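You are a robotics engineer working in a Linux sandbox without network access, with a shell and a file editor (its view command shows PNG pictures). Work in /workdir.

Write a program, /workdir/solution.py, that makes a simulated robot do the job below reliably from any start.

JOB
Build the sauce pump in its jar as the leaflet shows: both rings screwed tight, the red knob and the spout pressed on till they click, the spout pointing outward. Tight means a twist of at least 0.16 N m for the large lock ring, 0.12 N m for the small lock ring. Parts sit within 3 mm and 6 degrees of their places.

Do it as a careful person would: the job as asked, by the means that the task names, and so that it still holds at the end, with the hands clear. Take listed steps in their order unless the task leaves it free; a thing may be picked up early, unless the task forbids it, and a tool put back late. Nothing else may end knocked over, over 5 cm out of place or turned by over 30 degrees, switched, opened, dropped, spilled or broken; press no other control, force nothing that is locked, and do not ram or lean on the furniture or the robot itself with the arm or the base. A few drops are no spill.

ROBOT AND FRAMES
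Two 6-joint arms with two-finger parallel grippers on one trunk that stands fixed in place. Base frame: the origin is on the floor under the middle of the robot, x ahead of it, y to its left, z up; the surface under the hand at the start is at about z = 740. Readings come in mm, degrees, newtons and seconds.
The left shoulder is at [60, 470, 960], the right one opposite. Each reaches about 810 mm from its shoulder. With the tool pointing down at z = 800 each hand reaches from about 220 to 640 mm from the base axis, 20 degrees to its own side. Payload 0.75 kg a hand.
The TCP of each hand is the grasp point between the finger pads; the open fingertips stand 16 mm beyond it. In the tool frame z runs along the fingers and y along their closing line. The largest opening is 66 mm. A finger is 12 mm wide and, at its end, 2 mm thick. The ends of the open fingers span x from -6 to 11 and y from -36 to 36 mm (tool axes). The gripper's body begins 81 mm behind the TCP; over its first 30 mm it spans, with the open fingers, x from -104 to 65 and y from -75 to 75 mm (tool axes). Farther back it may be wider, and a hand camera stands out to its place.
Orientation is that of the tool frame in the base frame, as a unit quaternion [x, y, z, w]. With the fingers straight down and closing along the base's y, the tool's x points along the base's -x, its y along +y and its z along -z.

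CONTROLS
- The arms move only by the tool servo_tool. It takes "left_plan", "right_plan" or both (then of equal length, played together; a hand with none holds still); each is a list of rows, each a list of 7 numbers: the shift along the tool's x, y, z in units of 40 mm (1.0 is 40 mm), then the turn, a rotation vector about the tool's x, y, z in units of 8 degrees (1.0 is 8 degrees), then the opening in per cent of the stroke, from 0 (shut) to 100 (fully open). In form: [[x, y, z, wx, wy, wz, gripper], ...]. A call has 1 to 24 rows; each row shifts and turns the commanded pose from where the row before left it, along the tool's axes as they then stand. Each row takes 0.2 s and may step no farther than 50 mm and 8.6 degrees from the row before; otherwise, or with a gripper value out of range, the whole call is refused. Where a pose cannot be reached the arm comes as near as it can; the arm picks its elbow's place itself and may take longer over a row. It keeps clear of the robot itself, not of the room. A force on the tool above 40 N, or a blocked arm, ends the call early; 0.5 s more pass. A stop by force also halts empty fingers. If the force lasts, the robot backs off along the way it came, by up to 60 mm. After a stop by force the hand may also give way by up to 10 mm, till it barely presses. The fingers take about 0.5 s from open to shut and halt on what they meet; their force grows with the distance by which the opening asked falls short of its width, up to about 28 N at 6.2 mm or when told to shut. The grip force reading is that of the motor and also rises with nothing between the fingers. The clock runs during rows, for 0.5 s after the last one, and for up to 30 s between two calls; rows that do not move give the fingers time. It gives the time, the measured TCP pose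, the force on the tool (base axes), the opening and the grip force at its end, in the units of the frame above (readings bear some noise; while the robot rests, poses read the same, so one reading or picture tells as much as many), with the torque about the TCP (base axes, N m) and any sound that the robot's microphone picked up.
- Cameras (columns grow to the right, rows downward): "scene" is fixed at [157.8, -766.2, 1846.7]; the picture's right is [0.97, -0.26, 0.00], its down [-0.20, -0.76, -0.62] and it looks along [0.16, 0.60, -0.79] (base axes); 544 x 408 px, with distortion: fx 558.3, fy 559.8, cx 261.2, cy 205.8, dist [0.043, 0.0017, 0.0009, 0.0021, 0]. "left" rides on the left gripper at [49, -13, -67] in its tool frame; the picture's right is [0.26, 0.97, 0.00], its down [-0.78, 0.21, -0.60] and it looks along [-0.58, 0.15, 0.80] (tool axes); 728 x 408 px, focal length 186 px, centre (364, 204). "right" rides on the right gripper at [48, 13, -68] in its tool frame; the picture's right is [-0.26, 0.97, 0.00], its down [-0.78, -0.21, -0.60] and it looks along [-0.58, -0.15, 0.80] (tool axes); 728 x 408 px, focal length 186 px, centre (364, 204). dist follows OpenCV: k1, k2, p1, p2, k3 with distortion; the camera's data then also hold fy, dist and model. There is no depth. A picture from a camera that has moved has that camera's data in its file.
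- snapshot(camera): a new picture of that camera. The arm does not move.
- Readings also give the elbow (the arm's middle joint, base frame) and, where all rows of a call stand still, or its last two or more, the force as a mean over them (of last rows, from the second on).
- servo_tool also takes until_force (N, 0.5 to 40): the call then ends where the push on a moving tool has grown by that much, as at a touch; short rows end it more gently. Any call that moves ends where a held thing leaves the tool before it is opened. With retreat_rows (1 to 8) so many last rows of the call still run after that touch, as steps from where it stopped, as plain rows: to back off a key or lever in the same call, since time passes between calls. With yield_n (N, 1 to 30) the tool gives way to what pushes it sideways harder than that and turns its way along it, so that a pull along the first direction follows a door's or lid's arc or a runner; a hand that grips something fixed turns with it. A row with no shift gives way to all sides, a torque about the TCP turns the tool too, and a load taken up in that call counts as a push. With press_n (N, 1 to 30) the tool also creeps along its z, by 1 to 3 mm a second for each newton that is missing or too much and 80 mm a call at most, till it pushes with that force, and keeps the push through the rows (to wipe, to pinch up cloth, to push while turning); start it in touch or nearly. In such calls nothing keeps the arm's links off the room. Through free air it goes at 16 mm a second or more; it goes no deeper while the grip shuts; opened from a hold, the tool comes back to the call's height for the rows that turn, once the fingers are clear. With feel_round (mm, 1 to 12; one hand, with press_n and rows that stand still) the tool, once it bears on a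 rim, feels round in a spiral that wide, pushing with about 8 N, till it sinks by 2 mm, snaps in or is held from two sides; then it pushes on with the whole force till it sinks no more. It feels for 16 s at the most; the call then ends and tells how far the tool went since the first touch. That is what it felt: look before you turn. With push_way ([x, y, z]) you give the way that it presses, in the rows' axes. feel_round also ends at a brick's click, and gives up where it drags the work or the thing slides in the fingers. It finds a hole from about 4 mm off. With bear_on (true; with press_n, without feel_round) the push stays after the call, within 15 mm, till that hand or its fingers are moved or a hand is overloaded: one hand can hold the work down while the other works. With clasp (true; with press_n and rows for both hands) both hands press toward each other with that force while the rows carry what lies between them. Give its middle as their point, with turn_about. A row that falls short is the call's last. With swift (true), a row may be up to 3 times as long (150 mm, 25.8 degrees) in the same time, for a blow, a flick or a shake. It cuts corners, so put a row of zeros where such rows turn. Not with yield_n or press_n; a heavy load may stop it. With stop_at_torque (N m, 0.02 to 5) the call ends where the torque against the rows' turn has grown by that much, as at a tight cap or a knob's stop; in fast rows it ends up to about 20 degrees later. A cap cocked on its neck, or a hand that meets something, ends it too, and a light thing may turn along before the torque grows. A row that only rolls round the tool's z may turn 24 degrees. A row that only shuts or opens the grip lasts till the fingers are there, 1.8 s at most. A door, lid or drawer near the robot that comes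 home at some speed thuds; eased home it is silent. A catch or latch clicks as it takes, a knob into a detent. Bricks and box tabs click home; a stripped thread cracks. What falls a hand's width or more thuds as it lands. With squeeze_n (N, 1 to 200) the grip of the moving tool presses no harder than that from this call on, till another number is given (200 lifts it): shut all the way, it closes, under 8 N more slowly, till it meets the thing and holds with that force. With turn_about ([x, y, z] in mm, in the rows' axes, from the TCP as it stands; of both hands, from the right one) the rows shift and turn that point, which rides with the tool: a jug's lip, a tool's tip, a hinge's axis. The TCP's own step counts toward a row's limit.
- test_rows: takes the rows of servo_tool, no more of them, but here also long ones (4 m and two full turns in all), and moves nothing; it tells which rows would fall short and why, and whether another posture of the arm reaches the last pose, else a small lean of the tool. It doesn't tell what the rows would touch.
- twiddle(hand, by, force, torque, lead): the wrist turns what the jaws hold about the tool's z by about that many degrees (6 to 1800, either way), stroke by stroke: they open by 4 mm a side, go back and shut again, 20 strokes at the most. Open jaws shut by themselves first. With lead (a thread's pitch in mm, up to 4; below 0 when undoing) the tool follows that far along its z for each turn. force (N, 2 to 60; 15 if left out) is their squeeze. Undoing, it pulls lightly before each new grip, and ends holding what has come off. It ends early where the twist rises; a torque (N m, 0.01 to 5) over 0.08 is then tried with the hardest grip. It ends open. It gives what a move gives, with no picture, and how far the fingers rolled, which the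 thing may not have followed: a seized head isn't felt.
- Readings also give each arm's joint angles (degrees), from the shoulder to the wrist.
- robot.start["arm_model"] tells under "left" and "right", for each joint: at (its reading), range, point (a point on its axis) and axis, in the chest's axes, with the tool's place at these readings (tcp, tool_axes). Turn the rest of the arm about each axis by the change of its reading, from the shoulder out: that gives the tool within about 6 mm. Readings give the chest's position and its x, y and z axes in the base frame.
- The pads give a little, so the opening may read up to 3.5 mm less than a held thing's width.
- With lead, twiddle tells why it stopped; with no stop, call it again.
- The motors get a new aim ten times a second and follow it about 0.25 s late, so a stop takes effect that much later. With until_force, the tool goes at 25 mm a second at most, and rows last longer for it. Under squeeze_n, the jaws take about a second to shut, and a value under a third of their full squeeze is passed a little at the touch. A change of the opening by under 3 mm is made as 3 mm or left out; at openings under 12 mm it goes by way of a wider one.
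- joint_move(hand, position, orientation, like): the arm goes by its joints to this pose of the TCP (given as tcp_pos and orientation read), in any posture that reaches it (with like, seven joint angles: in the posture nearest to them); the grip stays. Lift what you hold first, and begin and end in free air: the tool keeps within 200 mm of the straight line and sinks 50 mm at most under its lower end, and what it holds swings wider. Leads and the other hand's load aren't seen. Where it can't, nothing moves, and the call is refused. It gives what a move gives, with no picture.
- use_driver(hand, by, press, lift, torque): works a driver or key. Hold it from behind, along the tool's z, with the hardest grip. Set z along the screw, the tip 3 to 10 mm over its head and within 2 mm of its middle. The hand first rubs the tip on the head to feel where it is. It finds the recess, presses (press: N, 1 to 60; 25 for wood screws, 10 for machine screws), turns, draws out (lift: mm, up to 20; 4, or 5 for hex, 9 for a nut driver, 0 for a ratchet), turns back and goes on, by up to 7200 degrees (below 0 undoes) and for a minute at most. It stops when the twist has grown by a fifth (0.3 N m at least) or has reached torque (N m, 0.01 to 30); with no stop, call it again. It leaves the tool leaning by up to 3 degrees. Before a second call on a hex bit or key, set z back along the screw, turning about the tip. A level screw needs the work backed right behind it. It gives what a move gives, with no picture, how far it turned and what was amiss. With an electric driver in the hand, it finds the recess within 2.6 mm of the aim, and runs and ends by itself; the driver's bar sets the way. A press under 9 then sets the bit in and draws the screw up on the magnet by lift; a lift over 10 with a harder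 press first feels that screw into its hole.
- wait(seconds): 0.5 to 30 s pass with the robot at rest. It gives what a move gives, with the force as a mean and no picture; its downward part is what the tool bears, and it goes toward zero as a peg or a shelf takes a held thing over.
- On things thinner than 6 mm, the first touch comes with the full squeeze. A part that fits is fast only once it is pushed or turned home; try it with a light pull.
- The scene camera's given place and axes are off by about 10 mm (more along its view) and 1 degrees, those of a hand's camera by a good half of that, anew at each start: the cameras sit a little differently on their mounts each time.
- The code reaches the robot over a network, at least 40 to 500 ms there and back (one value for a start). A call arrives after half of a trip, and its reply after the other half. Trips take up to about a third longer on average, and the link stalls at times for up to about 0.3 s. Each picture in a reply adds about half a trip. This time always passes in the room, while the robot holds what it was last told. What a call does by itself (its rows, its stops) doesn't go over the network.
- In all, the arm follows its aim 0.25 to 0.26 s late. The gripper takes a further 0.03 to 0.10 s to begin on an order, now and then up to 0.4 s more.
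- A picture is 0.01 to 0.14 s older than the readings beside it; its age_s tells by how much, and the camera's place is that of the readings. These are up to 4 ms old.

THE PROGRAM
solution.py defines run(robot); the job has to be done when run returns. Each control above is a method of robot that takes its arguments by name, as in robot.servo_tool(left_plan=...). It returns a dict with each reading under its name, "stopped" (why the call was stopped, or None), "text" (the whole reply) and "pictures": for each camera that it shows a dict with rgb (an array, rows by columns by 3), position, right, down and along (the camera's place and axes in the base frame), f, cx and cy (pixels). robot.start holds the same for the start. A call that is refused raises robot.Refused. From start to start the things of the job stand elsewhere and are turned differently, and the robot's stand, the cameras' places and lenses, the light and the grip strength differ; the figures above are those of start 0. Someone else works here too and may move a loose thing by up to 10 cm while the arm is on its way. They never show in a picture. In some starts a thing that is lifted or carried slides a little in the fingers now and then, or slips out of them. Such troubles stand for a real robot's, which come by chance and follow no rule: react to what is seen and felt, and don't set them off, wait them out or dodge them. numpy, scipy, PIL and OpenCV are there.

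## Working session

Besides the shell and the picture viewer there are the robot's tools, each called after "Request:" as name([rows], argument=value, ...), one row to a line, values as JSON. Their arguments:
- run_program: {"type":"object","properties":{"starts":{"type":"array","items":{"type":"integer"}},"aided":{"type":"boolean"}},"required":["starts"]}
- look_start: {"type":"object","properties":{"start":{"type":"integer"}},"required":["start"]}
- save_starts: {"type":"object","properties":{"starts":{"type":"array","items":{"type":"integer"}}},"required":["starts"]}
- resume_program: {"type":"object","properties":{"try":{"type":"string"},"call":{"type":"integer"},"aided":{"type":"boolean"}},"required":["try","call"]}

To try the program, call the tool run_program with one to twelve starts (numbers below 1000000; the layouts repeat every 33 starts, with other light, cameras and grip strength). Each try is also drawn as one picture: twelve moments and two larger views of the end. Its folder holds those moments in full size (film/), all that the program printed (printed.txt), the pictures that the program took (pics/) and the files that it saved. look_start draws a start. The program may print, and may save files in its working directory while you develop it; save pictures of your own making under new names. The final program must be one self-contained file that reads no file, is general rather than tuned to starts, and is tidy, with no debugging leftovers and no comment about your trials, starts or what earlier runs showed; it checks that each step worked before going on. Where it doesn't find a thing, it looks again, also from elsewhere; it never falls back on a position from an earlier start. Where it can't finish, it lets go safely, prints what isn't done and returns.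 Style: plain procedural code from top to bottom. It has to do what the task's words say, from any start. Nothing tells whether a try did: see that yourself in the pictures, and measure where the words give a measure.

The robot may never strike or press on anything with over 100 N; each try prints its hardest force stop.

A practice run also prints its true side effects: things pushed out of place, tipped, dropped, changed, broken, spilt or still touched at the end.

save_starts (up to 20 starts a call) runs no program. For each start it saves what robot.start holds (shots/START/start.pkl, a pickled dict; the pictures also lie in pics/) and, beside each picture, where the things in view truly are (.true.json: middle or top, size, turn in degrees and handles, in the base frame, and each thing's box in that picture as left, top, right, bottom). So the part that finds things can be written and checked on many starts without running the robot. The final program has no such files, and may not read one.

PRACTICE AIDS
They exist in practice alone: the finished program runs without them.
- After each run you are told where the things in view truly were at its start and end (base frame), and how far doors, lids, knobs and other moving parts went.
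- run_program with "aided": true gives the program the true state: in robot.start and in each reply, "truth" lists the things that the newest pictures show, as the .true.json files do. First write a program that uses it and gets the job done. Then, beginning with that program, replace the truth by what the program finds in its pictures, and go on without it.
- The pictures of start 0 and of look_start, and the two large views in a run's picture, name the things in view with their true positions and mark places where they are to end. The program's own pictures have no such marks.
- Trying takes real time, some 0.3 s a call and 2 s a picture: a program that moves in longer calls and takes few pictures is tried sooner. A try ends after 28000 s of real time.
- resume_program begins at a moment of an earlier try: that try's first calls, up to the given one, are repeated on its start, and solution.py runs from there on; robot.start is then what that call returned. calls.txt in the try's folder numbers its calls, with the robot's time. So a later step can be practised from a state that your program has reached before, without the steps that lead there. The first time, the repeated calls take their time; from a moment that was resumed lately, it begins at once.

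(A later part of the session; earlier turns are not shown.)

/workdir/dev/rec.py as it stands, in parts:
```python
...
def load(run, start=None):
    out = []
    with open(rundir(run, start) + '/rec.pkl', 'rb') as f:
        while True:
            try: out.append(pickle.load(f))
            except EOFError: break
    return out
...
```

```bash
cd /workdir; cat src/h_jar.py src/i_build.py dev/e18.py dev/wrap.py
```

```text
# ---------------------------------------------------------------- bringing the jar within reach

# A hand that points straight down works this far from its shoulder.
UPRIGHT_REACH = 548.0


def station_cost(jar):
    """How awkward the building is with the jar here, counted in extra moves of a part; endless if a ring could not be turned."""
    tubes = shoulder_distances(apply(jar, [[SMALL_TUBE, 0, 0], [-SMALL_TUBE, 0, 0]])).min(0).max()
    if tubes > UPRIGHT_REACH or mat_margin(apply(jar, SHAPES["jar"]["lines"][0])).min() < -6:
        return np.inf
    taking = 0.4 * (shoulder_distances(np.array([places[name][:3, 3] for name in GRIPS if name in places])) / 660) ** 14
    putting = 0.4 * (shoulder_distances(jar[:3, 3])[:, None] / 610) ** 14
    return (tubes / 545) ** 16 + np.minimum((taking + putting).min(0), 1.3 + taking.min(0) + putting.min()).sum()


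def track_of(shift):
    """The space that the jar's base sweeps, in the jar's frame."""
    base = SHAPES["jar"]["lines"][0][:, :2]
    corners = np.vstack([base, base + (shift @ places["jar"][:3, :3])[:2]])
    corners = corners[ConvexHull(corners).vertices]
    return solid(*(np.column_stack([corners, np.full(len(corners), z)]) for z in (-50.0, 300.0)))


def in_the_way(shift, clouds):
    """The things, given as flat clouds of points in the jar's frame, that the jar would come too near to on its way."""
    track, start, names = [track_of(shift)], [track_of(0 * UP)], []
    for name, cloud in clouds.items():
        passed = gap(cloud, track) < min(gap(cloud, start) - 1, 15)
        if passed or name in GRIPS and gap(cloud - shift @ places["jar"][:3, :3], start) < 22:
            names.append(name)
    return names


def pinch_for(shift):
    """A hand and a grasp on the jar's rim, from which the pull runs through the jar's middle."""
    jar, best = places["jar"], (np.inf, None, None)
    way, points = unit(shift @ jar[:3, :3])[:2], obstacles("jar")
    for axis, half, flat in ((0, 68.5, 22), (1, 43.5, 46)):
        aside = way[1 - axis] * half / max(abs(way[axis]), 1e-3)
        point = np.r_[np.roll([np.sign(way[axis]) * half, np.clip(aside, -flat, flat)], axis), 94]
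        for hand in HANDS if abs(aside) < flat + 22 else []:
            for heading in (90 - 90 * axis, 270 - 90 * axis):
                for lean in LEANS:
                    grasp = grasp_at(point, pointing(heading, lean))
                    cost = sum(pose_cost(hand, shifted(jar, share * shift) @ grasp, rise, 34, points) for share, rise in ((0, 46), (1, 40)))
                    best = min(best, (cost + (lean / 32) ** 2 + max(abs(aside) - flat, 0) / 6, hand, grasp), key=lambda found: found[0])
    return best


def choose_station(movable, slid):
    """Where to slide the jar: the shift, the parts to be moved first, the hand and its grasp; None if it can stay."""
    jar, options = places["jar"], []
    clouds = {"clutter": state["clutter"], **{name: apply(pose, skin(name)[::3]) for name, pose in places.items() if name != "jar"}}
    clouds = {name: apply(inverse(jar), cloud) * [1, 1, 0] for name, cloud in clouds.items()}
    for spot in make_scan([], (270, 520), (-300, 300), 12)["grid"].reshape(-1, 3):
        shift = (spot - jar[:3, 3]) * [1, 1, 0]
        cost = max(station_cost(shifted(jar, shift + miss * unit(shift))) for miss in (-8, 12))
        if cost < np.inf:
            names = in_the_way(shift, clouds)
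            if set(names) <= movable:
                options.append((cost + len(names) + np.linalg.norm(shift) / 200 + 1 + 3 * slid, shift, names))
    for cost, shift, names in sorted(options, key=lambda option: option[0]):
        if cost > station_cost(jar):
            break
        cost, hand, grasp = pinch_for(shift)
        if cost < np.inf:
            return shift, names, hand, grasp
    if station_cost(jar) == np.inf:
        raise RuntimeError("there is no way to bring the jar within reach")
    return None


def slide_jar(hand, grasp, shift):
    """The jar is too heavy to carry: the hand takes part of its weight and draws it along."""
    TAG[0] = 'slide'; log('SLIDE', hand, shift, ps(places["jar"] @ grasp))  #dev
    if not reach_for(hand, "jar", grasp, 30):
        return False
    if set_opening(hand, 0, squeeze_n=200) < 8:
        start, force = true_pose(hand), 9 * UP + 5 * unit(shift)
        for share in np.r_[np.linspace(0, 1, int(np.linalg.norm(shift) / 22) + 2), 1]:
            stopped = move(hand, shifted(start, share * shift), stride=8, force=force)
            miss = start[:3, 3] + share * shift - true_pose(hand)[:3, 3]
            log('   slid %.2f' % share, miss, 'force', force, 'read', arms[hand]["force"], arms[hand]["width"])  #dev
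            force = force + 0.15 * miss * [1, 1, 0]
            if stopped or np.linalg.norm(miss) > 50 or not 0.8 < arms[hand]["width"] < 10:
                break
        move(hand, make_pose([*true_pose(hand)[:2, 3], start[2, 3]], start[:3, :3]), stride=8, force=0 * UP)
        places["jar"] = shifted(places["jar"], (true_pose(hand) - start)[:3, 3] * [1, 1, 0])
    set_opening(hand, 26, rows=2)
    back_off(hand, 50)
    if sighted(hand, "jar") > 14:
        search("jar", middle_of("jar"))
    return True


def place_jar():
    """Clears the way for the jar and slides it to where the hands can work on it."""
    movable, slid = set(GRIPS), False
    for _ in range(16):
        station = choose_station(movable, slid)
        if station is None:
            return
        shift, names, hand, grasp = station
        log('STATION', places["jar"][:3, 3] + shift, names, hand)  #dev
        track = np.vstack([apply(shifted(places["jar"], share * shift), skin("jar")) for share in (0.25, 0.5, 0.75, 1)])
        if not names:
            slid |= slide_jar(hand, grasp, shift)
            continue
        name = uppermost(max(names, key=lambda name: np.ptp(SHAPES[name]["corners"], axis=0).max()))
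        if not park(name, track):
            movable.discard(name)
    raise RuntimeError("the jar is not within reach")
# ---------------------------------------------------------------- building

BODY_IN_JAR, ROD_TOP = 16.0, 197.5
# The steps of the leaflet. For each part, on the pump body: its tube, the heights at which it has to find
# its way in, the height at which it is let go and the height at which it ends.
STEPS = {
    "body": (0, [96], 0, 0),
    "large ball": (LARGE_TUBE, [TUBE_TOP], 136, 14),
    "small ball": (SMALL_TUBE, [TUBE_TOP], 136, 14),
    "spring": (LARGE_TUBE, [TUBE_TOP], 112, 37.5),
    "rod": (LARGE_TUBE, [TUBE_TOP], 84, 82.5),
    "lid": (0, [ROD_TOP, TUBE_TOP - 5, 97], 90, 90),
    "bush": (LARGE_TUBE, [ROD_TOP, TUBE_TOP], 124.7, 124.7),
    "large ring": (LARGE_TUBE, [ROD_TOP, 136], 119, 112),
    "small ring": (SMALL_TUBE, [TUBE_TOP], 119, 112),
    "first collar": (LARGE_TUBE, [ROD_TOP], 148.5, 147.5),
    "second collar": (LARGE_TUBE, [ROD_TOP], 158.8, 157.8),
    "spout": (SMALL_TUBE, [TUBE_TOP], 122, 116),
    "knob": (LARGE_TUBE, [ROD_TOP], 190, 186),
}
TIGHT = {"large ring": 0.16, "small ring": 0.12}
ROOMY = ("body", "large ball", "small ball")
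ON_ROD = ("bush", "first collar", "second collar", "knob")


def pump_frame():
    return places["body"] if "body" in built else places["jar"] @ upright(0, 0, BODY_IN_JAR)


def station_of(name, height, yaw=0.0):
    """The pose of a part on its way in; over the rod it follows the rod's top, which has some play."""
    pose = pump_frame() @ upright(STEPS[name][0], 0, height, yaw)
    if name in ON_ROD and height > ROD_TOP - 25:
        pose[:2, 3] = apply(places["rod"], [0, 0, 115])[:2]
    if name == "lid" and height < 110:
        pose = upright(*places["jar"][:2, 3], pose[2, 3], yaw_of(pose) + wrap(2 * (yaw_of(places["jar"]) - yaw_of(pose))) / 2)
    return pose


def height_of(name):
    return places[name][2, 3] - pump_frame()[2, 3]


def pump_shape(*more):
    """The tubes and what sits fast on them as one shape in the pump's frame, and the names of these parts."""
    names = [name for name in built if name in ("body", "bush", *TIGHT, *more)] or ["jar"]
    joined = {"solids": [], "sides": [], "lines": []}
    for name in names:
        pose = inverse(pump_frame()) @ places[name]
        joined["lines"] += [apply(pose, line) for line in SHAPES[name]["lines"]]
        for key in ("solids", "sides"):
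            joined[key] += [solid(*(apply(pose, ring) for ring in piece["rings"])) for piece in SHAPES[name][key]]
    return make_shape(**joined), names


def refit_pump(views, shift):
    """Corrects the place of the jar and of all that is in it; returns the share of edges that were found."""
    shares = []
    for (shape, names), spread, search in ((pump_shape("lid"), shift, 14), (pump_shape(), 1, 0)):
        frame = pump_frame()
        correction, share, count = fit_edges(shape, [frame] * len(views), views, [spread, spread, spread / 3, 0, 0, spread / 80], names, search)
        for name in ["jar", *built]:
            places[name] = frame @ correction @ inverse(frame) @ places[name]
            for view in views:
                view["things"][name] = places[name], SHAPES[name]["solids"]
        shares.append(share)
        log('   pump', ps(pump_frame()), 'moved', correction[:3, 3], 'share %.2f n %d' % (share, count))  #dev
    return shares[0]


def viewpoint(hand, pose):
    """A pose near the given one from which the camera sees the pump past the load."""
    arm, found = arms[hand], [(0, pose)]
    side, points, (shape, names) = unit(pose[:3, 1] * [1, 1, 0]), obstacles(), pump_shape()
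    for ahead, aside in ((20, 0), (35, 0), (15, 45), (15, -45), (0, 90), (0, -90)):
        tool = shifted(pose, ahead * np.cross(side, UP) + aside * side + 6 * UP)
        if reach_margin(hand, tool) > 1 and room(hand, tool, arm["width"], points) > 5:
            things = {name: (tool @ arm["grip"] if name == arm["load"] else place, SHAPES[name]["solids"]) for name, place in places.items()}
            view = {**state["view"], "tool": tool, "pose": tool @ arm["mount"], "width": arm["width"], "things": things}
            found.append((len(visible_edges(shape, pump_frame(), view, names)) / (1 + abs(aside) / 70 + ahead / 200), tool))
    return max(found, key=lambda item: item[0])[1]


def feel_in(hand):
    """Lets the hand feel round for the opening under its load."""
    way = true_pose(hand)[:3, :3].T @ -UP
    take_readings(state["robot"].servo_tool(**{hand + "_plan": [[0.0] * 7] * 4}, press_n=7, feel_round=4, push_way=way.tolist()))
    forget_command(hand)


def insert(hand, name, yaw):
    """Brings the held part over its place and lowers it, past each edge on its way, to where it is let go."""
    _, gates, release, _ = STEPS[name]
    TAG[0] = 'put ' + name  #dev
    go(hand, viewpoint(hand, tool_for(hand, station_of(name, gates[0] + HOVER, yaw))))
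    views = []
    for shift in (3, 1):
        holds(hand)
        views.append(look(hand))
        refit_load(hand, views[-1])
        if shift > 1 or name not in ("body", "lid"):
            refit_pump(views, shift)
        if name in ON_ROD:
            refit("rod", views, [0.6, 0.6, 0.5, 0.02, 0.02, 0] if name == "bush" else [0.6, 0.6, 0.5, 0.006, 0.006, 0], 8)
        move(hand, tool_for(hand, station_of(name, gates[0] + 11 + 2 * shift, yaw)), stride=15)
    for gate in gates:
        tip = arms[hand]["grip"][:3, 3]
        settle(hand, tool_for(hand, station_of(name, gate + 5, yaw)), tip, 1.5 if name in ROOMY else 0.6, (4,) if gate == gates[0] else (14, 5))
        say_gate(name, hand, gate)  #dev
        if release > gate:
            return
        move(hand, aim_at(hand, tool_for(hand, station_of(name, max(gate - 10, release), yaw)), tip), stride=7, force=0 * UP)
        log('   past gate %.1f' % height_of(name), arms[hand]["force"])  #dev
        if gate - release > 6 and height_of(name) > gate - 3.5:
            feel_in(hand)
            log('   felt %.1f' % height_of(name), arms[hand]["force"]); say_truth(name)  #dev
            if height_of(name) > gate - 3:
                raise RuntimeError("the %s does not go in" % name)
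    holds(hand)
    move(hand, aim_at(hand, tool_for(hand, station_of(name, release, yaw)), tip), stride=9, force=-UP)
    if height_of(name) > release + 3:
        press(hand, 4)
    log('   down %.1f' % height_of(name), arms[hand]["force"]); say_truth(name)  #dev


def press(hand, force):
    """Pushes straight down from where the hand is; True if something clicks."""
    move(hand, true_pose(hand), force=-force * UP)
    return bool(state["reply"].get("heard"))


def press_home(hand):
    """Pushes the held part down, harder and harder, till it clicks."""
    start = true_pose(hand)
    for force in (6, 12, 16, 20, 23, 26, 29, 0):
        stopped = move(hand, shifted(start, (true_pose(hand) - start)[2, 3] * UP), force=-force * UP)
        heard = state["reply"].get("heard")
        log('   pushed', force, stopped, heard, height_of(arms[hand]["load"]), arms[hand]["force"])  #dev
        if heard or stopped:
            move(hand, shifted(start, (true_pose(hand) - start)[2, 3] * UP), force=0 * UP)
            break
    return "snap" in str(heard) or "click" in str(heard)


def seat_error(hand, name):
    """Looks at a part that has been let go in its place; returns how far it stands above where it should end."""
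    views = [look(hand)]
    pose = true_pose(hand)
    move(hand, raised(hand, shifted(pose, 45 * unit(np.cross(pose[:3, 1], UP))), pose[2, 3] + 10))
    views.append(look(hand))
    if name == "body":
        refit_pump(views, 2)
        share = refit(name, views, [2, 2, 3, 0.02, 0.02, 0.03])
    else:
        refit_pump(views, 2)
        share = refit(name, views, [0.7, 0.7, 4, 0.015, 0.015, 0 if name in ROUND else 0.01 if name == "lid" else 0.06])
    log('   SEAT', name, '%.1f' % (height_of(name) - STEPS[name][3]), 'tilt %.1f' % tilt_of(places[name])); say_truth(name, 'jar', 'body')  #dev
    return height_of(name) - STEPS[name][3] if share > 0.15 else np.inf


def free_arc(hand, name, point, opening):
    """The hand upright over the point at the start of its widest free turn, and that turn in degrees."""
    points, start = obstacles(name, "body"), make_pose(point, pointing(0))
    start = start @ upright(0, 0, 0, np.radians(-160) - readings_for(hand, start)[5])
    best, run = (start, 0), 0
    for angle in range(0, 321, 10):
        pose = start @ upright(0, 0, 0, np.radians(angle))
        run = run + 10 if reach_margin(hand, shifted(pose, 30 * UP)) > 0 and room(hand, pose, opening, points) > -3 else 0
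        best = max(best, (pose @ upright(0, 0, 0, np.radians(10 - run)), run - 10), key=lambda found: found[1])
    return best


def screw(name):
    """Turns a ring down stroke by stroke until it takes well over the twist that counts as tight."""
    opening, height = GRIPS[name][1] + 10, {"large ring": 142, "small ring": 133}[name]
    hand = nearest_hand(places[name][:3, 3])
    start, arc = free_arc(hand, name, station_of(name, height)[:3, 3], opening)
    TAG[0] = 'screw ' + name; log('SCREW', name, hand, arc)  #dev
    if arc < 60:
        raise RuntimeError("there is no room to turn the %s" % name)
    make_way(hand)
    arms[hand]["opening"] = opening
    go(hand, raised(hand, start, start[2, 3] + (85 if name == "large ring" else 40)))
    move(hand, shifted(start, 35 * UP), stride=15)
    refit_pump([look(hand)], 2)
    start[:3, 3] = station_of(name, height)[:3, 3]
    turned, stopped = 0, None
    while not stopped and turned < 1700:
        settle(hand, start, 0 * UP, 1.3, () if turned else (20, 6))
        set_opening(hand, 0, squeeze_n=20)
        before, rest = arms[hand]["joints"][5], state["reply"][hand + "_moment"][2]
        stopped = roll(hand, arc, 16, stop_at_torque=1.4 * TIGHT[name])
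        turned += np.degrees(arms[hand]["joints"][5] - before)
        log('   stroke', turned, stopped, 'moment', rest, state["reply"][hand + "_moment"], arms[hand]["force"], arms[hand]["width"]); say_truth(name, 'jar')  #dev
        for _ in range(6 if stopped else 0):
            roll(hand, 1.5, 1)
            log('   more', np.degrees(arms[hand]["joints"][5] - before), state["reply"][hand + "_moment"])  #dev
            if state["reply"][hand + "_moment"][2] > TIGHT[name] + 0.14:
                break
        set_opening(hand, opening)
        roll(hand, -np.degrees(arms[hand]["joints"][5] - before), 23)
    back_off(hand, 85 if name == "large ring" else 45)
    if not stopped:
        raise RuntimeError("the %s does not get tight" % name)
    return hand


def press_spout():
    """Takes the loose spout from above, turns it outward and presses it home."""
    goal, points, ways = station_of("spout", height_of("spout")), obstacles("spout"), []
    for hand in HANDS:
        for heading, lean in [(heading, lean) for heading in (0, 180) for lean in (0, 12, -12, 24, -24)]:
            grasp = grasp_at([0, 0, 26], pointing(heading, lean))
            cost = sum(pose_cost(hand, pose @ grasp, 60, 37, points) for pose in (places["spout"], goal))
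            ways.append((cost + abs(lean) / 5, hand, grasp))
    cost, hand, grasp = min(ways, key=lambda way: way[0])
    TAG[0] = 'press spout'; log('PRESS SPOUT', hand, cost, ps(goal @ grasp))  #dev
    if cost == np.inf:
        raise RuntimeError("the spout cannot be taken from above")
    make_way(hand)
    arms[hand]["opening"] = 50
    go(hand, shifted(places["spout"] @ grasp, 62 * UP))
    views = [look(hand)]
    refit_pump(views, 2)
    refit("spout", views, [1, 1, 1.5, 0.03, 0.03, 0.06])
    settle(hand, places["spout"] @ grasp, within=0.8, heights=(40, 20, 5))
    grip(hand, "spout", grasp, 23)
    refit_load(hand, look(hand))
    move(hand, tool_for(hand, station_of("spout", height_of("spout"))), stride=8, force=-2 * UP)
    clicked = press_home(hand)
    let_go(hand)
    return hand, clicked


def take(name):
    """Picks a part up so that it can go to its place, by way of a free spot if need be; returns the hand and its yaw there."""
    _, gates, release, _ = STEPS[name]
    angles = ANY if name in ROUND else {"body": (0, 180), "lid": (0,), "spout": range(-75, 76, 15)}[name]
    for _ in range(5):
        onward = turns_of(station_of(name, release), angles), gates[0] - release
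        way = plan(name, places[name], *onward)
        if way and pick(name, way):
            return way["hand"], yaw_of(way["goal"]) - yaw_of(pump_frame())
        if not way: log('RELAY', name)  #dev
        if not (way or any(park(name, between=between, onward=onward) for between in (False, True)[::1 if name not in ROUND else -1])
                or any(map(park, loose_neighbours(name, 35)))):
            break
    raise RuntimeError("the %s cannot be picked up" % name)


def install(name):
    hand, yaw = take(name)
    insert(hand, name, yaw)
    clicked = name != "knob" or press_home(hand)
    let_go(hand)
    places[name] = station_of(name, STEPS[name][3] + 6 * (name in ("spout", *TIGHT)), yaw)
    if name in TIGHT:
        seat_error(hand, name)
        checkpoint('loose ' + name)  #dev
        hand = screw(name)
        places[name] = station_of(name, STEPS[name][3])
    if name == "spout":
        checkpoint('loose ' + name)  #dev
        hand, clicked = press_spout()
    if name not in ("large ball", "small ball", "spring"):
        error = seat_error(hand, name)
        if name == "body":
            places[name] = upright(*places[name][:3, 3], yaw_of(places[name]))
        elif name != "rod":
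            places[name] = station_of(name, STEPS[name][3])
    built.append(name)
    checkpoint(name)  #dev


def look_round(robot):
    """Calibrates the hand cameras and finds the parts, the mat and what else stands on it."""
    start_arms(robot)
    views = [view_of(hand, robot.start["pictures"][hand]) for hand in HANDS] + survey(FIRST_SURVEY)
    if calibrate(views) < 600:
        views += survey(FIRST_SURVEY[::-1])
        calibrate(views)
    views += survey(SECOND_SURVEY)
    guesses = find_parts(views)
    state["table"] = np.median([pose[2, 3] for name, pose in places.items() if name != "spout"])
    find_clutter(views)
    for name in [name for name in guesses if name != "drying block"]:
        search(name, middle_of(name, guesses[name]))
        find_clutter(views)
    for name in places: log('FOUND', name, ps(places[name])); say_truth(name)  #dev
    checkpoint('survey')  #dev
def main(robot):
    look_round(robot)
    place_jar(); checkpoint('jar')
    for name in STEPS: install(name)
    for hand in HANDS: go(hand, home_pose(hand))
    print('done')
import pickle as _pk, time as _time, traceback as _tb
np.set_printoptions(precision=2, suppress=True, linewidth=200)
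def log(*a):
    with open('log.txt', 'a') as f: print('%6.1f #%d' % (state.get('reply', {}).get('clock', 0), _N[0]), *a, file=f)
_N = [0]; _T = {}; TAG = ['']
def _keep(r, name, kw):
    d = dict(r); d['tag'] = TAG[0]; d['call'] = (name, kw); d['n'] = _N[0]
    d['arms'] = {h: {k: v for k, v in arms[h].items() } for h in HANDS}; d['places'] = dict(places); d['built'] = list(built)
    with open('rec.pkl', 'ab') as f: _pk.dump(d, f)
    seen = set()
    for t in r.get('truth') or []:
        n = t['name'] + (' 2' if t['name'] in seen else ''); seen.add(t['name']); _T[n] = t
class _Proxy:
    def __init__(s, robot):
        s._r = robot; s.start = robot.start; s.Refused = robot.Refused; _keep(robot.start, 'start', {})
    def __getattr__(s, name):
        def call(**kw):
            r = getattr(s._r, name)(**kw); _N[0] += 1; _keep(r, name, kw)
            extra = [l for l in r['text'].split('\n') if l and not l.startswith(('left_', 'right_', 'clock', 'chest', 'left joints', 'right joints'))]
            if name != 'snapshot' and (extra or r['stopped']): log('   >>', name, r['stopped'], extra)
            return r
        return call
def run(robot):
    t = _time.time()
    try: main(_Proxy(robot))
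    except Exception:
        log(_tb.format_exc()); print(_tb.format_exc().splitlines()[-1][:200])
    log('real time', round(_time.time() - t))
```

```bash
cd /workdir; cat dev/aid.py dev/lg.sh dev/tr.py dev/show.py dev/zoom.py dev/build.sh; for s in 99 100 102 103 104 106 107 108; do echo == $s; wc -l runs/036_start$s/log.txt; tail -n 1 runs/036_start$s/log.txt; done
```

```text
import os as _os
NAMES = {'pump jar': 'jar', 'pump body': 'body', 'large valve ball': 'large ball', 'small valve ball': 'small ball', 'pump spring': 'spring',
         'piston rod': 'rod', 'pump lid': 'lid', 'guide bush': 'bush', 'portion collar': 'first collar', 'portion collar 2': 'second collar',
         'large lock ring': 'large ring', 'small lock ring': 'small ring', 'plunger knob': 'knob', 'pump spout': 'spout'}
def truth_places(T):
    clutter = [np.zeros((0, 3))]
    for n, t in T.items():
        c = np.array(t['centre'], float); yaw = np.radians(t['yaw'])
        if n in NAMES:
            m = NAMES[n]
            places[m] = upright(c[0], c[1], 740, 0 if m in ROUND else yaw)
            if m == 'spout':
                R = turn(2, yaw) @ turn(0, np.radians(t['tilt'])); places[m] = make_pose(c - R @ [31, 0, 33], R)
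        elif max(t['size']) < 200:
            g = np.stack(np.meshgrid(*[np.linspace(-s / 2, s / 2, int(s / 8) + 2) for s in t['size']]), -1).reshape(-1, 3)
            clutter.append(apply(upright(*c, yaw), g))
    state['clutter'] = np.vstack(clutter)
def checkpoint(tag=''):
    d = ({k: v for k, v in state.items() if k != 'robot'}, arms, places, built)
    _pk.dump(d, open('ck_%d.pkl' % _N[0], 'wb')); log('CHECKPOINT', tag)
def restore(robot, path):
    s, a, p, b = _pk.load(open(path, 'rb')); state.update(s); state['robot'] = robot
    for h in HANDS: arms[h].update(a[h])
    places.update(p); built.extend(b); _N[0] = int(path.split('_')[-1][:-4])
def say_truth(*names):
    for n, m in NAMES.items():
        if m in names and n in _T: log('      truth', m, _T[n]['centre'], 'yaw', _T[n]['yaw'], 'tilt', _T[n]['tilt'])
def ps(pose): return '%s yaw %.1f tilt %.1f' % (pose[:3, 3], np.degrees(yaw_of(pose)), tilt_of(pose))
def start_number(): return int(_os.getcwd().split('start')[-1])
def cached_survey(robot):
    s = start_number()
    V, T, A = _pk.load(open('/workdir/tmp/sv_%d.pkl' % s, 'rb'))
    p, _, state['clutter'], state['mat'], state['mat tone'] = _pk.load(open('/workdir/tmp/det_%d.pkl' % s, 'rb'))
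    for h in HANDS: arms[h].update(A[h]); arms[h].update(_pk.load(open('/workdir/tmp/cmd.pkl', 'rb'))[s][h])
    places.update(p); state.update(robot=robot, view=V[0]); _T.update(T); _N[0] = 46
    state['table'] = np.median([places[n][2, 3] for n in ROUND])
    take_readings(robot.start if 'clock' in robot.start else robot.wait(seconds=0.5))
def truth_of(m):
    ts = [_T[n] for n in _T if NAMES.get(n) == m or 'collar' in m and 'collar' in n]
    return min(ts, key=lambda t: np.linalg.norm(t['centre'] - middle_of(m))) if ts else None
def say_truth(*names):
    for m in names:
        t = truth_of(m) if m in places else next((_T[n] for n in _T if NAMES.get(n) == m), None)
        if t: log('      truth', m, t['centre'], 'yaw', t['yaw'], 'tilt', t['tilt'])
def say_gate(name, hand, gate):
    t, b = truth_of(name), truth_of('body' if built else 'jar')
    if not (t and b): return log('   GATE', name, gate)
    B = upright(*b['centre'][:2], 756, np.radians(b['yaw']))
    if np.cos(yaw_of(B) - yaw_of(pump_frame())) < 0: B = B @ upright(0, 0, 0, np.pi)
    m = apply(inverse(pump_frame()) @ places[name], (31, 0, 33) if name == 'spout' else SHAPES[name]['middle'])
    e = np.array(t['centre']) - apply(B, m); y = unit(true_pose(hand)[:3, 1] * [1, 1, 0])
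    log('   GATE', name, gate, 'err', np.array([e @ np.cross(y, UP), e @ y, e[2]]), 'tilt', t['tilt'], 'lean %.0f' % (lean_of(true_pose(hand)) * -np.sign(true_pose(hand)[2, 0])))
#!/bin/sh
# lg.sh run start from to : log lines between two call numbers
awk -v a=$3 -v b=$4 '{n=substr($2,2)+0} $2 ~ /^#/ && n>=a && n<=b' /workdir/runs/$(printf %03d $1)_start$2/log.txt | grep -v -e FOUND -e CHECKP | sed 's/  */ /g' | cut -c1-${5:-170}
"""tr.py run start n0 n1 : trace of calls"""
from show import *
a=sys.argv[1:]; R=load(int(a[0]),int(a[1]))
for i,r in enumerate(R):
    if int(a[2])<=r['n']<=int(a[3]) and 'clock' in r:
        restore_at(R,i); k=r['call'][1]
        for h in HANDS:
            if h+'_plan' in k or '-b' in a:
                q=joints_for(h,read_pose(r,h)); P=true_pose(h,q)
                print(r['n'],r['clock'],h[0],'rows',len(k.get(h+'_plan',[])),'pad',apply(P,PAD).round(1),'q',np.degrees(q).round(1),'F',r[h+'_wrist_force'],'w',r[h+'_grip_width'],'lag',np.degrees(arms[h]['lag']).round(1))
"""show.py run start n1 n2 ... [-r raw] [-z zoom radius px] : pictures with the model as it stood after them"""
from offl import *
def restore_at(R,i):
    r=R[i]
    for h in HANDS: arms[h].update(r['arms'][h])
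    places.clear(); places.update(r.get('places',{}))
def view_at(R,n,after=False):
    i=[k for k,r in enumerate(R) if r['n']==n][0]
    restore_at(R,i); state['reply']=[r for r in R[:i+1] if 'clock' in r][-1]
    for h in HANDS:
        arms[h].setdefault('base',np.zeros(3)); arms[h]['width']=state['reply'][h+'_grip_width']
    h=[c for c in R[i]['pictures'] if c!='scene'][0]
    if after and i+1<len(R) and 'places' in R[i+1]: places.update(R[i+1]['places'])
    return view_of(h,R[i]['pictures'][h])
def overlay(v,raw=False,k=2,box=(170,0,570,330),names=None):
    x0,y0,x1,y1=box; im=cv2.resize(v['rgb'][y0:y1,x0:x1],None,fx=k,fy=k,interpolation=cv2.INTER_CUBIC); im=(255*(im/255.)**.7).astype(np.uint8)
    if not raw:
        for nm in names or places:
            P=places[nm]
            if np.linalg.norm(P[:3,3]-v['pose'][:3,3])>330: continue
            e=visible_edges(SHAPES[nm],P,v,[nm])
            for p in (project(v,apply(P,e[:,:3]))-[x0,y0]+.5)*k-.5: cv2.circle(im,(int(p[0]*16),int(p[1]*16)),14,(255,0,255),-1,cv2.LINE_AA,4)
    return im
if __name__=='__main__':
    a=sys.argv[1:]; R=load(int(a[0]),int(a[1])); ns=[int(x) for x in a[2:] if x.isdigit()]
    box=(0,0,728,408) if '-f' in a else (240,100,520,330) if '-z' in a else (170,40,590,408); k=1 if '-f' in a else 2.5 if '-z' in a else 1.7
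    ims=[overlay(view_at(R,n,True),'-r' in a,k,box) for n in ns]
    montage(ims,min(len(ims),2),'/workdir/tmp/o.png',labels=ns)
"""zoom.py run start name radius n1 n2 ... [-r] : crops round a part"""
from show import *
a=sys.argv[1:]; R=load(int(a[0]),int(a[1])); name=a[2].split('@')[0]; rad=float(a[3]); ns=[int(x) for x in a[4:] if x.isdigit()]; ims=[]
for n in ns:
    v=view_at(R,n,True); P=places[name]; c=apply(P,eval(a[2].split('@')[1]) if '@' in a[2] else SHAPES[name]['middle'])
    im,M=crop(v,c,rad,450,.6)
    if '-r' not in a:
        for nm,Q in places.items():
            if np.linalg.norm(Q[:3,3]-c)<200:
                for p in project(v,apply(Q,visible_edges(SHAPES[nm],Q,v,[nm])[:,:3]))@M[:,:2].T+M[:,2]:
                    if abs(p).max()<999: cv2.circle(im,(int(p[0]*16),int(p[1]*16)),16,(255,0,255),-1,cv2.LINE_AA,4)
    ims.append(im)
montage(ims,min(3,len(ims)),'/workdir/tmp/o.png',labels=ns)
#!/bin/sh
cd /workdir; cat src/[a-y]_*.py dev/wrap.py dev/aid.py "$1" > solution.py; python3 -m py_compile solution.py
== 99
187 runs/036_start99/log.txt
 377.4 #200 real time 506
== 100
276 runs/036_start100/log.txt
 393.0 #268 real time 548
== 102
64 runs/036_start102/log.txt
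 118.6 #59 real time 250
== 103
373 runs/036_start103/log.txt
 509.1 #355 real time 671
== 104
367 runs/036_start104/log.txt
 730.5 #398 real time 810
== 106
368 runs/036_start106/log.txt
 633.0 #430 real time 784
== 107
69 runs/036_start107/log.txt
 113.7 #57 real time 244
== 108
305 runs/036_start108/log.txt
 510.2 #309 real time 629
```

```bash
cd /workdir; grep -h GATE runs/036_start*/log.txt | cut -c1-200
```

```text
 203.9 #128    GATE body 96 err [ 3.26 -0.77  0.32] tilt 3 lean -9
 237.1 #154    GATE large ball 132.0 err [ 1.16 -0.06 -1.41] tilt 2 lean 24
 262.1 #174    GATE small ball 132.0 err [ 1.7   0.84 -2.45] tilt 3 lean 0
 286.6 #193    GATE spring 132.0 err [-0.91 -0.85  0.19] tilt 2 lean -2
 312.3 #214    GATE rod 132.0 err [-0.6  -1.59  0.77] tilt 0 lean 0
 341.9 #239    GATE lid 197.5 err [ 0.77  0.65 -1.67] tilt 1 lean 12
 347.9 #244    GATE lid 127.0 err [ 0.23  0.57 -2.4 ] tilt 1 lean 13
 352.4 #248    GATE lid 97 err [ 0.85  0.43 -2.52] tilt 1 lean 13
 183.3 #107    GATE body 96 err [ 0.06 -1.34 -0.36] tilt 1 lean 25
 214.2 #132    GATE large ball 132.0 err [ 0.55  0.15 -1.26] tilt 150 lean 0
 236.9 #151    GATE small ball 132.0 err [ 1.25  0.29 -2.56] tilt 1 lean 0
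 267.3 #175    GATE spring 132.0 err [-2.21 -0.03 -0.04] tilt 2 lean 14
 298.3 #200    GATE rod 132.0 err [-2.22 -0.28 -0.41] tilt 0 lean 24
 333.9 #228    GATE lid 197.5 err [ 0.87 -0.63 -1.37] tilt 1 lean 13
 341.0 #234    GATE lid 127.0 err [ 1.02 -0.4  -1.53] tilt 0 lean 12
 345.3 #238    GATE lid 97 err [-0.99 -0.55 -1.05] tilt 0 lean 13
 399.4 #270    GATE bush 197.5 err [ 0.04  0.83 -1.13] tilt 3 lean -2
 404.3 #274    GATE bush 132.0 err [-0.44  0.44 -0.75] tilt 3 lean -2
 436.9 #302    GATE large ring 197.5 err [-1.14 -0.98  1.35] tilt 0 lean 40
 445.6 #310    GATE large ring 136 err [-2.14 -1.16  1.31] tilt 1 lean 40
 258.3 #124    GATE body 96 err [-0.69 -2.22  1.83] tilt 1 lean 34
 300.7 #150    GATE large ball 132.0 err [-1.61  0.7  -0.36] tilt 118 lean 25
 331.5 #170    GATE small ball 132.0 err [ 0.03 -0.11 -0.25] tilt 2 lean -0
 361.8 #189    GATE spring 132.0 err [-3.14 -0.44  0.84] tilt 3 lean 44
 403.5 #215    GATE rod 132.0 err [-2.33 -0.74  2.25] tilt 1 lean 12
 443.2 #239    GATE lid 197.5 err [-0.66  0.65  0.2 ] tilt 1 lean 42
 449.6 #243    GATE lid 127.0 err [-1.05 -0.21 -0.34] tilt 1 lean 41
 455.3 #247    GATE lid 97 err [0.41 0.16 0.26] tilt 0 lean 42
 524.9 #282    GATE bush 197.5 err [-0.65  0.93  0.76] tilt 1 lean -14
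 531.2 #286    GATE bush 132.0 err [-0.91  0.3   0.72] tilt 1 lean -14
 577.7 #315    GATE large ring 197.5 err [ 1.18  1.26 -2.  ] tilt 3 lean 9
 586.8 #321    GATE large ring 136 err [ 0.11  0.5  -2.02] tilt 2 lean 10
 237.8 #143    GATE body 96 err [-1.09 -0.73 -0.31] tilt 0 lean 12
 274.5 #169    GATE large ball 132.0 err [-0.71 -0.69  1.95] tilt 1 lean 12
 296.9 #188    GATE small ball 132.0 err [ 0.85  0.6  -0.56] tilt 2 lean 0
 328.0 #212    GATE spring 132.0 err [-0.61 -0.9  -0.71] tilt 1 lean 1
 355.0 #234    GATE rod 132.0 err [-1.01 -1.56  1.9 ] tilt 0 lean 0
 391.0 #263    GATE lid 197.5 err [ 0.02 -0.13 -0.53] tilt 0 lean 48
 397.2 #268    GATE lid 127.0 err [-0.17  1.03 -0.3 ] tilt 0 lean 47
 406.0 #276    GATE lid 97 err [-1.06 -0.5  -0.68] tilt 1 lean 47
 446.7 #306    GATE bush 197.5 err [-0.16  0.59 -0.25] tilt 1 lean -1
 451.9 #310    GATE bush 132.0 err [ 0.21  1.05 -0.04] tilt 1 lean -1
 491.9 #339    GATE large ring 197.5 err [4.08 1.87 1.36] tilt 3 lean 21
 502.3 #347    GATE large ring 136 err [4.36 2.74 1.21] tilt 4 lean 21
 344.6 #196    GATE body 96 err [-2.06 -1.61  0.16] tilt 1 lean 7
 380.0 #220    GATE large ball 132.0 err [-0.93 -0.99  0.24] tilt 2 lean -1
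 409.9 #240    GATE small ball 132.0 err [ 0.86 -0.23 -1.58] tilt 1 lean 0
 441.0 #261    GATE spring 132.0 err [-2.   -1.67  1.07] tilt 2 lean -1
 474.2 #284    GATE rod 132.0 err [-1.88 -1.22  0.55] tilt 1 lean 1
 151.8 #66    GATE body 96 err [1.9  1.36 0.18] tilt 1 lean 13
 193.8 #93    GATE large ball 132.0 err [-0.77 -0.02 -1.59] tilt 3 lean 24
 225.5 #114    GATE small ball 132.0 err [-0.45  0.77  0.76] tilt 4 lean 24
 266.9 #139    GATE spring 132.0 err [-1.83 -0.26  1.14] tilt 1 lean -2
 304.6 #164    GATE rod 132.0 err [ 1.64 -0.14 -7.36] tilt 6 lean 2
 347.5 #190    GATE lid 197.5 err [ 1.07 -0.57 -2.23] tilt 1 lean 12
 359.0 #198    GATE lid 127.0 err [  1.4  -17.5   -1.53] tilt 1 lean 13
```

```bash
cd /workdir; dev/lg.sh 36 99 140 200 200; dev/lg.sh 36 102 44 60 200;  dev/lg.sh 36 107 44 60 200
```

```text
 268.5 #140 past gate 123.1 [ 0.1 -0.1 1.2]
 270.0 #141 down 111.5 [ 0.9 -1.1 1.4]
 270.0 #141 truth spring [356.0, 65.0, 890.0] yaw -96.0 tilt 1
 273.4 #143 PICK rod left cost 4.5 [486.27 345.87 840.64] yaw 150.0 tilt 180.0
 276.9 #145 refit rod [485.08 346.35 741.51] yaw 0.0 tilt 0.0 moved [ 0.54 -0.51 -0.13] share 0.52 n 131
 276.9 #145 sighted rod share 0.52 colour 0.83
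 276.9 #145 truth rod [482.0, 350.0, 798.0] yaw 99.0 tilt 0
 278.9 #147 refit rod [485.08 347. 741.38] yaw 0.0 tilt 0.0 moved [ 0. 0.64 -0.13] share 0.55 n 135
 278.9 #147 sighted rod share 0.55 colour 0.82
 278.9 #147 truth rod [482.0, 350.0, 798.0] yaw 99.0 tilt 0
 283.9 #150 settled 0 [-0.03 -0.63 0.64]
 285.1 #151 width 8.7 33.3
 286.9 #153 in hand rod [ 0.25 -0.33 0.87] [0.44 1.29 0.02] share 0.28 n 162
 292.3 #155 in hand rod [0.23 0.02 1.67] [-0.23 -0.68 0.04] share 0.31 n 160
 292.3 #155 pump [327.89 61.49 755.62] yaw -179.5 tilt 0.0 moved [-0.31 -0.06 0.01] share 0.58 n 106
 292.3 #155 pump [327.89 61.49 755.62] yaw -179.5 tilt 0.0 moved [ 0. -0. 0.] share 0.58 n 106
 294.5 #157 in hand rod [-1.08 0.21 -0.33] [0.25 0.88 0.04] share 0.36 n 159
 294.5 #157 pump [327.76 61.52 755.59] yaw -179.5 tilt 0.0 moved [ 0.14 -0.03 -0.04] share 0.61 n 204
 294.5 #157 pump [327.75 61.52 755.55] yaw -179.5 tilt 0.0 moved [ 0.01 -0. -0.04] share 0.61 n 204
 304.6 #164 settled 3 [-0.31 0.46 1.62]
 304.6 #164 GATE rod 132.0 err [ 1.64 -0.14 -7.36] tilt 6 lean 2
 306.3 #165 past gate 102.8 [-0.3 -1.7 6.1]
 309.3 #167 down 93.3 [-2. 1.8 26.5]
 309.3 #167 truth rod [359.0, 56.0, 923.0] yaw 70.0 tilt 33
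 315.4 #172 pump [327.54 59.86 755.62] yaw -179.5 tilt 0.0 moved [0.22 1.66 0.07] share 0.58 n 232
 315.4 #172 pump [327.55 59.85 755.63] yaw -179.5 tilt 0.0 moved [-0.01 0.01 0.01] share 0.58 n 232
 315.4 #172 refit rod [357.92 61.41 840.57] yaw -29.5 tilt 0.6 moved [ 0.34 -0.25 2.53] share 0.18 n 122
 315.4 #172 SEAT rod 2.4 tilt 0.6
 315.4 #172 truth rod [340.0, 95.0, 914.0] yaw 64.0 tilt 46
 315.4 #172 truth jar [326.0, 63.0, 796.0] yaw -179.0 tilt 0
 315.4 #172 truth body [326.0, 63.0, 822.0] yaw -179.0 tilt 0
 315.4 #172 PICK lid left cost 15.2 [323.58 211.88 769.49] yaw -92.9 tilt 168.0
 324.2 #175 refit lid [323.81 211.88 741.03] yaw -92.6 tilt 0.0 moved [0.33 0.23 0.21] share 0.49 n 206
 324.2 #175 sighted lid share 0.49 colour 1.00
 324.2 #175 truth lid [322.0, 214.0, 751.0] yaw -93.0 tilt 0
 326.2 #177 refit lid [323.3 211.86 740.89] yaw -93.2 tilt 0.0 moved [ 0.04 -0.51 -0.13] share 0.48 n 214
 326.2 #177 sighted lid share 0.48 colour 0.98
 326.2 #177 truth lid [322.0, 214.0, 751.0] yaw -93.0 tilt 0
 330.7 #180 settled 0 [ 0.1 -0.15 -0.4 ]
 332.5 #181 width 49.4 33.4
 334.2 #183 in hand lid [-0.34 -0.2 -0.62] [-0.15 0.5 -0.53] share 0.49 n 212
 339.9 #185 in hand lid [ 0.09 -0.07 -0.09] [ 0.01 -0.04 0.08] share 0.54 n 212
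 339.9 #185 pump [327.64 60.04 755.62] yaw -179.5 tilt 0.0 moved [-0.09 -0.19 -0. ] share 0.80 n 10
 339.9 #185 pump [327.65 60.03 755.63] yaw -179.5 tilt 0.0 moved [-0.01 0.01 0. ] share 0.80 n 10
 343.0 #187 in hand lid [-0.03 -0.01 0.03] [ 0.02 -0.02 0.03] share 0.50 n 211
 347.5 #190 settled 0 [-0.08 -0.48 0.73]
 347.5 #190 GATE lid 197.5 err [ 1.07 -0.57 -2.23] tilt 1 lean 12
 349.2 #191 past gate 187.2 [ 0.6 -1.2 0.8]
 359.0 #198 settled 3 [ 1.97 -0.59 5.53]
 359.0 #198 GATE lid 127.0 err [ 1.4 -17.5 -1.53] tilt 1 lean 13
 359.0 #199 >> servo_tool stopped in row 4 (left hand): the force on the tool passed its limit at 46 N (the readings are from after the stop); the commanded pose is now the measured one ['stops so far
 360.5 #199 past gate 138.2 [0.1 0.1 4.2]
 360.5 #200 >> servo_tool None ['the left tool went since the first touch: [-7.2, -8.0, -0.6]', 'stops so far: 1, the hardest at 46 N']
 377.4 #200 felt 137.8 [ 1.9 -4.7 11. ]
 377.4 #200 truth lid [322.0, 46.0, 903.0] yaw 178.0 tilt 2
 377.4 #200 Traceback (most recent call last):
 377.4 #200 real time 506
 68.3 #46 truth lid [316.0, 263.0, 751.0] yaw -89.0 tilt 0
 68.3 #46 truth jar [517.0, 24.0, 796.0] yaw 75.0 tilt 0
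 68.3 #46 truth body [526.0, 247.0, 806.0] yaw 18.0 tilt 0
 68.3 #46 truth knob [326.0, -274.0, 751.0] yaw -38.0 tilt 0
 68.3 #46 truth rod [422.0, 239.0, 798.0] yaw 117.0 tilt 0
 68.3 #46 truth bush [340.0, 391.0, 751.0] yaw 6.0 tilt 0
 68.3 #46 truth first collar [363.0, -19.0, 745.0] yaw -62.0 tilt 0
 68.3 #46 truth second collar [291.0, 22.0, 745.0] yaw 160.0 tilt 0
 68.3 #46 truth spout [376.0, 80.0, 751.0] yaw -98.0 tilt 101
 68.3 #46 truth large ring [422.0, -255.0, 754.0] yaw -16.0 tilt 0
 68.3 #46 truth small ring [370.0, -83.0, 747.0] yaw 12.0 tilt 0
 68.3 #46 truth spring [610.0, 334.0, 762.0] yaw -87.0 tilt 0
 68.3 #46 truth large ball [561.0, -177.0, 749.0] yaw -23.0 tilt 0
 68.3 #46 truth small ball [281.0, 21.0, 758.0] yaw -63.0 tilt 16
 68.3 #46 STATION [294. 48. 741.28] ['first collar', 'second collar', 'spout', 'small ball'] right
 68.3 #46 PICK spout right cost 9.3 [360.12 81.47 756.18] yaw 83.1 tilt 158.9
 107.4 #49 refit spout [421.67 109.77 752.27] yaw -96.7 tilt 101.6 moved [-0.21 -2.87 0.31] share 0.44 n 167
 107.4 #49 sighted spout share 0.44 colour 1.00
 107.4 #49 truth spout [376.0, 80.0, 751.0] yaw -98.0 tilt 101
 108.8 #51 refit spout [421.72 109.32 752.89] yaw -97.4 tilt 102.9 moved [ 0.42 0.6 -0.23] share 0.40 n 169
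 108.8 #51 sighted spout share 0.40 colour 1.00
 108.8 #51 truth spout [376.0, 80.0, 751.0] yaw -98.0 tilt 101
 113.5 #55 settled 1 [1.04 0.47 1.39]
 114.5 #56 width 10.6 33.2
 115.8 #58 in hand spout [ 0.48 -0.71 -1.31] [ 0.37 -0.19 0.26] share 0.38 n 184
 115.8 #58 PARK spout [ 276.71 -203.23 756.52] yaw 105.0 tilt 101.0
 115.8 #59 >> servo_tool stopped in row 6 (right hand): the held thing left the tool; the commanded pose is now the measured one ['stopped in row 6 (right hand): the held thing left the tool; the comm
 118.6 #59 Traceback (most recent call last):
 118.6 #59 real time 250
 67.1 #46 truth lid [350.0, 225.0, 751.0] yaw -93.0 tilt 0
 67.1 #46 truth jar [436.0, 43.0, 796.0] yaw -93.0 tilt 0
 67.1 #46 truth body [316.0, 378.0, 806.0] yaw -50.0 tilt 0
 67.1 #46 truth knob [392.0, -245.0, 751.0] yaw -111.0 tilt 0
 67.1 #46 truth rod [484.0, 323.0, 798.0] yaw 83.0 tilt 0
 67.1 #46 truth bush [313.0, 94.0, 751.0] yaw -160.0 tilt 0
 67.1 #46 truth first collar [585.0, 185.0, 745.0] yaw -66.0 tilt 0
 67.1 #46 truth second collar [257.0, -165.0, 745.0] yaw 164.0 tilt 0
 67.1 #46 truth spout [586.0, -77.0, 751.0] yaw 115.0 tilt 101
 67.1 #46 truth large ring [390.0, -137.0, 754.0] yaw -27.0 tilt 0
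 67.1 #46 truth small ring [313.0, -80.0, 747.0] yaw -176.0 tilt 0
 67.1 #46 truth spring [561.0, 369.0, 762.0] yaw -110.0 tilt 0
 67.1 #46 truth large ball [468.0, 232.0, 749.0] yaw -56.0 tilt 0
 67.1 #46 truth small ball [425.0, -306.0, 747.0] yaw 173.0 tilt 0
 67.1 #46 STATION [270. 48. 739.47] ['bush'] left
 67.1 #46 PICK bush right cost 9.0 [300.19 89.94 767.41] yaw 30.0 tilt 150.0
 108.2 #50 refit bush [306.36 94.52 739.6 ] yaw 0.0 tilt 0.0 moved [-0.09 0.96 0.02] share 0.58 n 128
 108.2 #50 sighted bush share 0.58 colour 1.00
 108.2 #50 truth bush [313.0, 94.0, 751.0] yaw -160.0 tilt 0
 108.2 #51 >> servo_tool None ["right hand out of reach, approached as far as the arm can: row 1 (row 1: the arm would meet the robot's body; short by 8.0 mm and 1.0 degrees)"]
 109.0 #52 refit bush [306.19 94.41 739.6 ] yaw 0.0 tilt 0.0 moved [-0.16 -0.12 -0. ] share 0.58 n 128
 109.0 #52 sighted bush share 0.58 colour 1.00
 109.0 #52 truth bush [313.0, 94.0, 751.0] yaw -160.0 tilt 0
 109.0 #53 >> servo_tool None ["right hand out of reach, approached as far as the arm can: row 1 (row 1: the arm would meet the robot's body; short by 11.0 mm and 1.0 degrees)"]
 110.5 #54 >> servo_tool None ["right hand out of reach, approached as far as the arm can: row 1 (row 1: the arm would meet the robot's body; short by 10.0 mm and 1.0 degrees)"]
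 111.2 #55 >> servo_tool None ["right hand out of reach, approached as far as the arm can: row 1 (row 1: the arm would meet the robot's body; short by 12.0 mm and 1.0 degrees)"]
 112.0 #56 >> servo_tool None ["right hand out of reach, approached as far as the arm can: row 1 (row 1: the arm would meet the robot's body; short by 12.0 mm and 1.0 degrees)"]
 112.8 #56 settled 0 [ 1.05 -1.6 33.65]
 113.7 #57 width 0.0 25.3
 113.7 #57 Traceback (most recent call last):
 113.7 #57 real time 244
```

```bash
cd /workdir/dev; python3 tr.py 36 99 149 168; python3 - <<'E'
from show import *
R=load(36,99)
for r in R:
    if 149<=r['n']<=168:
        for t in r.get('truth') or []:
            if t['name']=='piston rod': print(r['n'],t['centre'],t['tilt'])
E
python3 show.py 36 99 153 155 157 169
```

```text
149 282.5 l rows 4 pad [485.6 346.2 835.1] q [-16.3  26.8  94.3   1.1  59.9  15.9] F [0.8, -0.1, 1.8] w 21.7 lag [-0.  -0.2 -0.3  0.7 -0.  -0. ]
150 283.9 l rows 2 pad [485.1 346.4 830. ] q [-16.4  27.2  94.7   1.1  59.1  15.9] F [0.9, 0.2, 1.7] w 21.7 lag [ 0.1 -0.2 -0.2  0.6 -0.2  0.1]
151 285.1 l rows 1 pad [485.  346.5 829.6] q [-16.3  27.2  94.8   1.1  59.   15.9] F [1.0, -0.1, 6.0] w 8.7 lag [ 0.1 -0.2 -0.1  0.6 -0.2  0.2]
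152 286.9 l rows 4 pad [484.2 347.5 853.1] q [-16.2  24.9  93.6   1.   62.6  15.9] F [0.2, 0.3, -2.8] w 8.7 lag [ 0.1 -0.2 -0.1  0.6 -0.2  0.2]
154 292.3 l rows 19 pad [ 370.1   45.6 1009. ] q [-54.3  36.9  42.3   2.  100.3   7.4] F [-4.9, 6.7, -2.6] w 8.7 lag [ 0.  -0.3 -0.4  0.6  0.   0.2]
156 294.5 l rows 3 pad [359.7  61.2 999.7] q [-54.   30.7  54.9   1.5  93.9   7.4] F [4.3, -6.1, 5.6] w 8.7 lag [ 0.  -0.4  0.5  0.2 -0.6 -0. ]
158 296.4 l rows 2 pad [357.9  63.  999.3] q [-54.1  29.2  57.5   1.5  91.9   7.4] F [4.0, -4.6, 9.5] w 8.7 lag [ 0.   0.   0.4  0.1 -0.3  0.1]
159 298.0 l rows 3 pad [358.5  60.9 999. ] q [-54.1  28.9  58.2   1.4  90.7   7.3] F [2.0, -2.4, 21.8] w 8.7 lag [-0.   0.6  0.5  0.  -0.4  0.1]
160 299.5 l rows 3 pad [357.6  61.6 993.4] q [-54.1  28.7  59.4   1.4  89.8   7.2] F [-0.6, 1.7, 24.2] w 8.7 lag [-0.   1.4  0.8  0.  -0.2  0.2]
161 300.8 l rows 2 pad [357.9  62.2 987.7] q [-54.1  29.4  59.4   1.5  90.    7.6] F [-3.1, 4.8, 20.7] w 8.7 lag [0.  2.  0.7 0.  0.  0.4]
162 302.0 l rows 2 pad [356.5  63.7 986.5] q [-54.1  28.9  60.4   1.4  89.5   7.7] F [0.2, -1.8, 18.1] w 8.7 lag [ 0.1  2.   0.7 -0.1  0.2  0.2]
163 303.3 l rows 2 pad [356.7  63.5 984.9] q [-54.1  29.   60.6   1.4  89.2   7.8] F [-2.5, 4.5, 21.8] w 8.7 lag [-0.   2.   1.   0.  -0.3  0.2]
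164 304.6 l rows 2 pad [356.7  63.5 984.6] q [-54.1  29.   60.7   1.4  89.2   7.7] F [-2.8, 3.3, 22.6] w 8.7 lag [-0.   2.   1.1  0.  -0.5  0.1]
165 306.3 l rows 4 pad [353.2  63.5 948.7] q [-54.4  31.   64.2   1.2  86.1   8.1] F [-0.3, -1.7, 6.1] w 8.7 lag [-0.   2.   1.2  0.  -0.6  0.1]
166 308.0 l rows 4 pad [355.1  63.1 941. ] q [-54.3  29.6  68.    1.4  81.4   7.8] F [-3.0, 5.3, 26.4] w 8.7 lag [-0.   2.   1.2  0.  -0.6  0.1]
167 309.3 l rows 2 pad [354.7  62.7 939.3] q [-54.4  29.7  68.2   1.4  81.1   7.7] F [-2.0, 1.8, 26.5] w 8.7 lag [-0.   2.   1.2  0.  -0.6  0.1]
168 310.8 l rows 2 pad [351.1  68.2 913. ] q [-54.4  32.   69.4   1.6  81.    7.6] F [0.5, -0.2, 2.3] w 19.8 lag [-0.   2.   1.2  0.  -0.6  0.1]
149 [482.0, 350.0, 798.0] 0
150 [482.0, 350.0, 798.0] 0
151 [482.0, 350.0, 797.0] 0
152 [481.0, 350.0, 798.0] 0
153 [481.0, 350.0, 799.0] 0
154 [370.0, 48.0, 954.0] 1
155 [370.0, 48.0, 955.0] 1
156 [360.0, 62.0, 945.0] 2
157 [360.0, 63.0, 945.0] 2
158 [359.0, 63.0, 945.0] 4
159 [359.0, 62.0, 945.0] 3
160 [358.0, 63.0, 945.0] 4
161 [358.0, 63.0, 945.0] 4
162 [357.0, 64.0, 944.0] 6
163 [357.0, 64.0, 944.0] 6
164 [357.0, 64.0, 944.0] 6
165 [357.0, 56.0, 927.0] 31
166 [359.0, 56.0, 923.0] 33
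167 [359.0, 56.0, 923.0] 33
168 [340.0, 100.0, 914.0] 48Traceback (most recent call last):
  File "/workdir/dev/show.py", line 27, in <module>
    ims=[overlay(view_at(R,n,True),'-r' in a,k,box) for n in ns]
                 ~~~~~~~^^^^^^^^^^
  File "/workdir/dev/show.py", line 12, in view_at
    h=[c for c in R[i]['pictures'] if c!='scene'][0]
      ~~~~~~~~~~~~~~~~~~~~~~~~~~~~~~~~~~~~~~~~~~~^^^
IndexError: list index out of range
```

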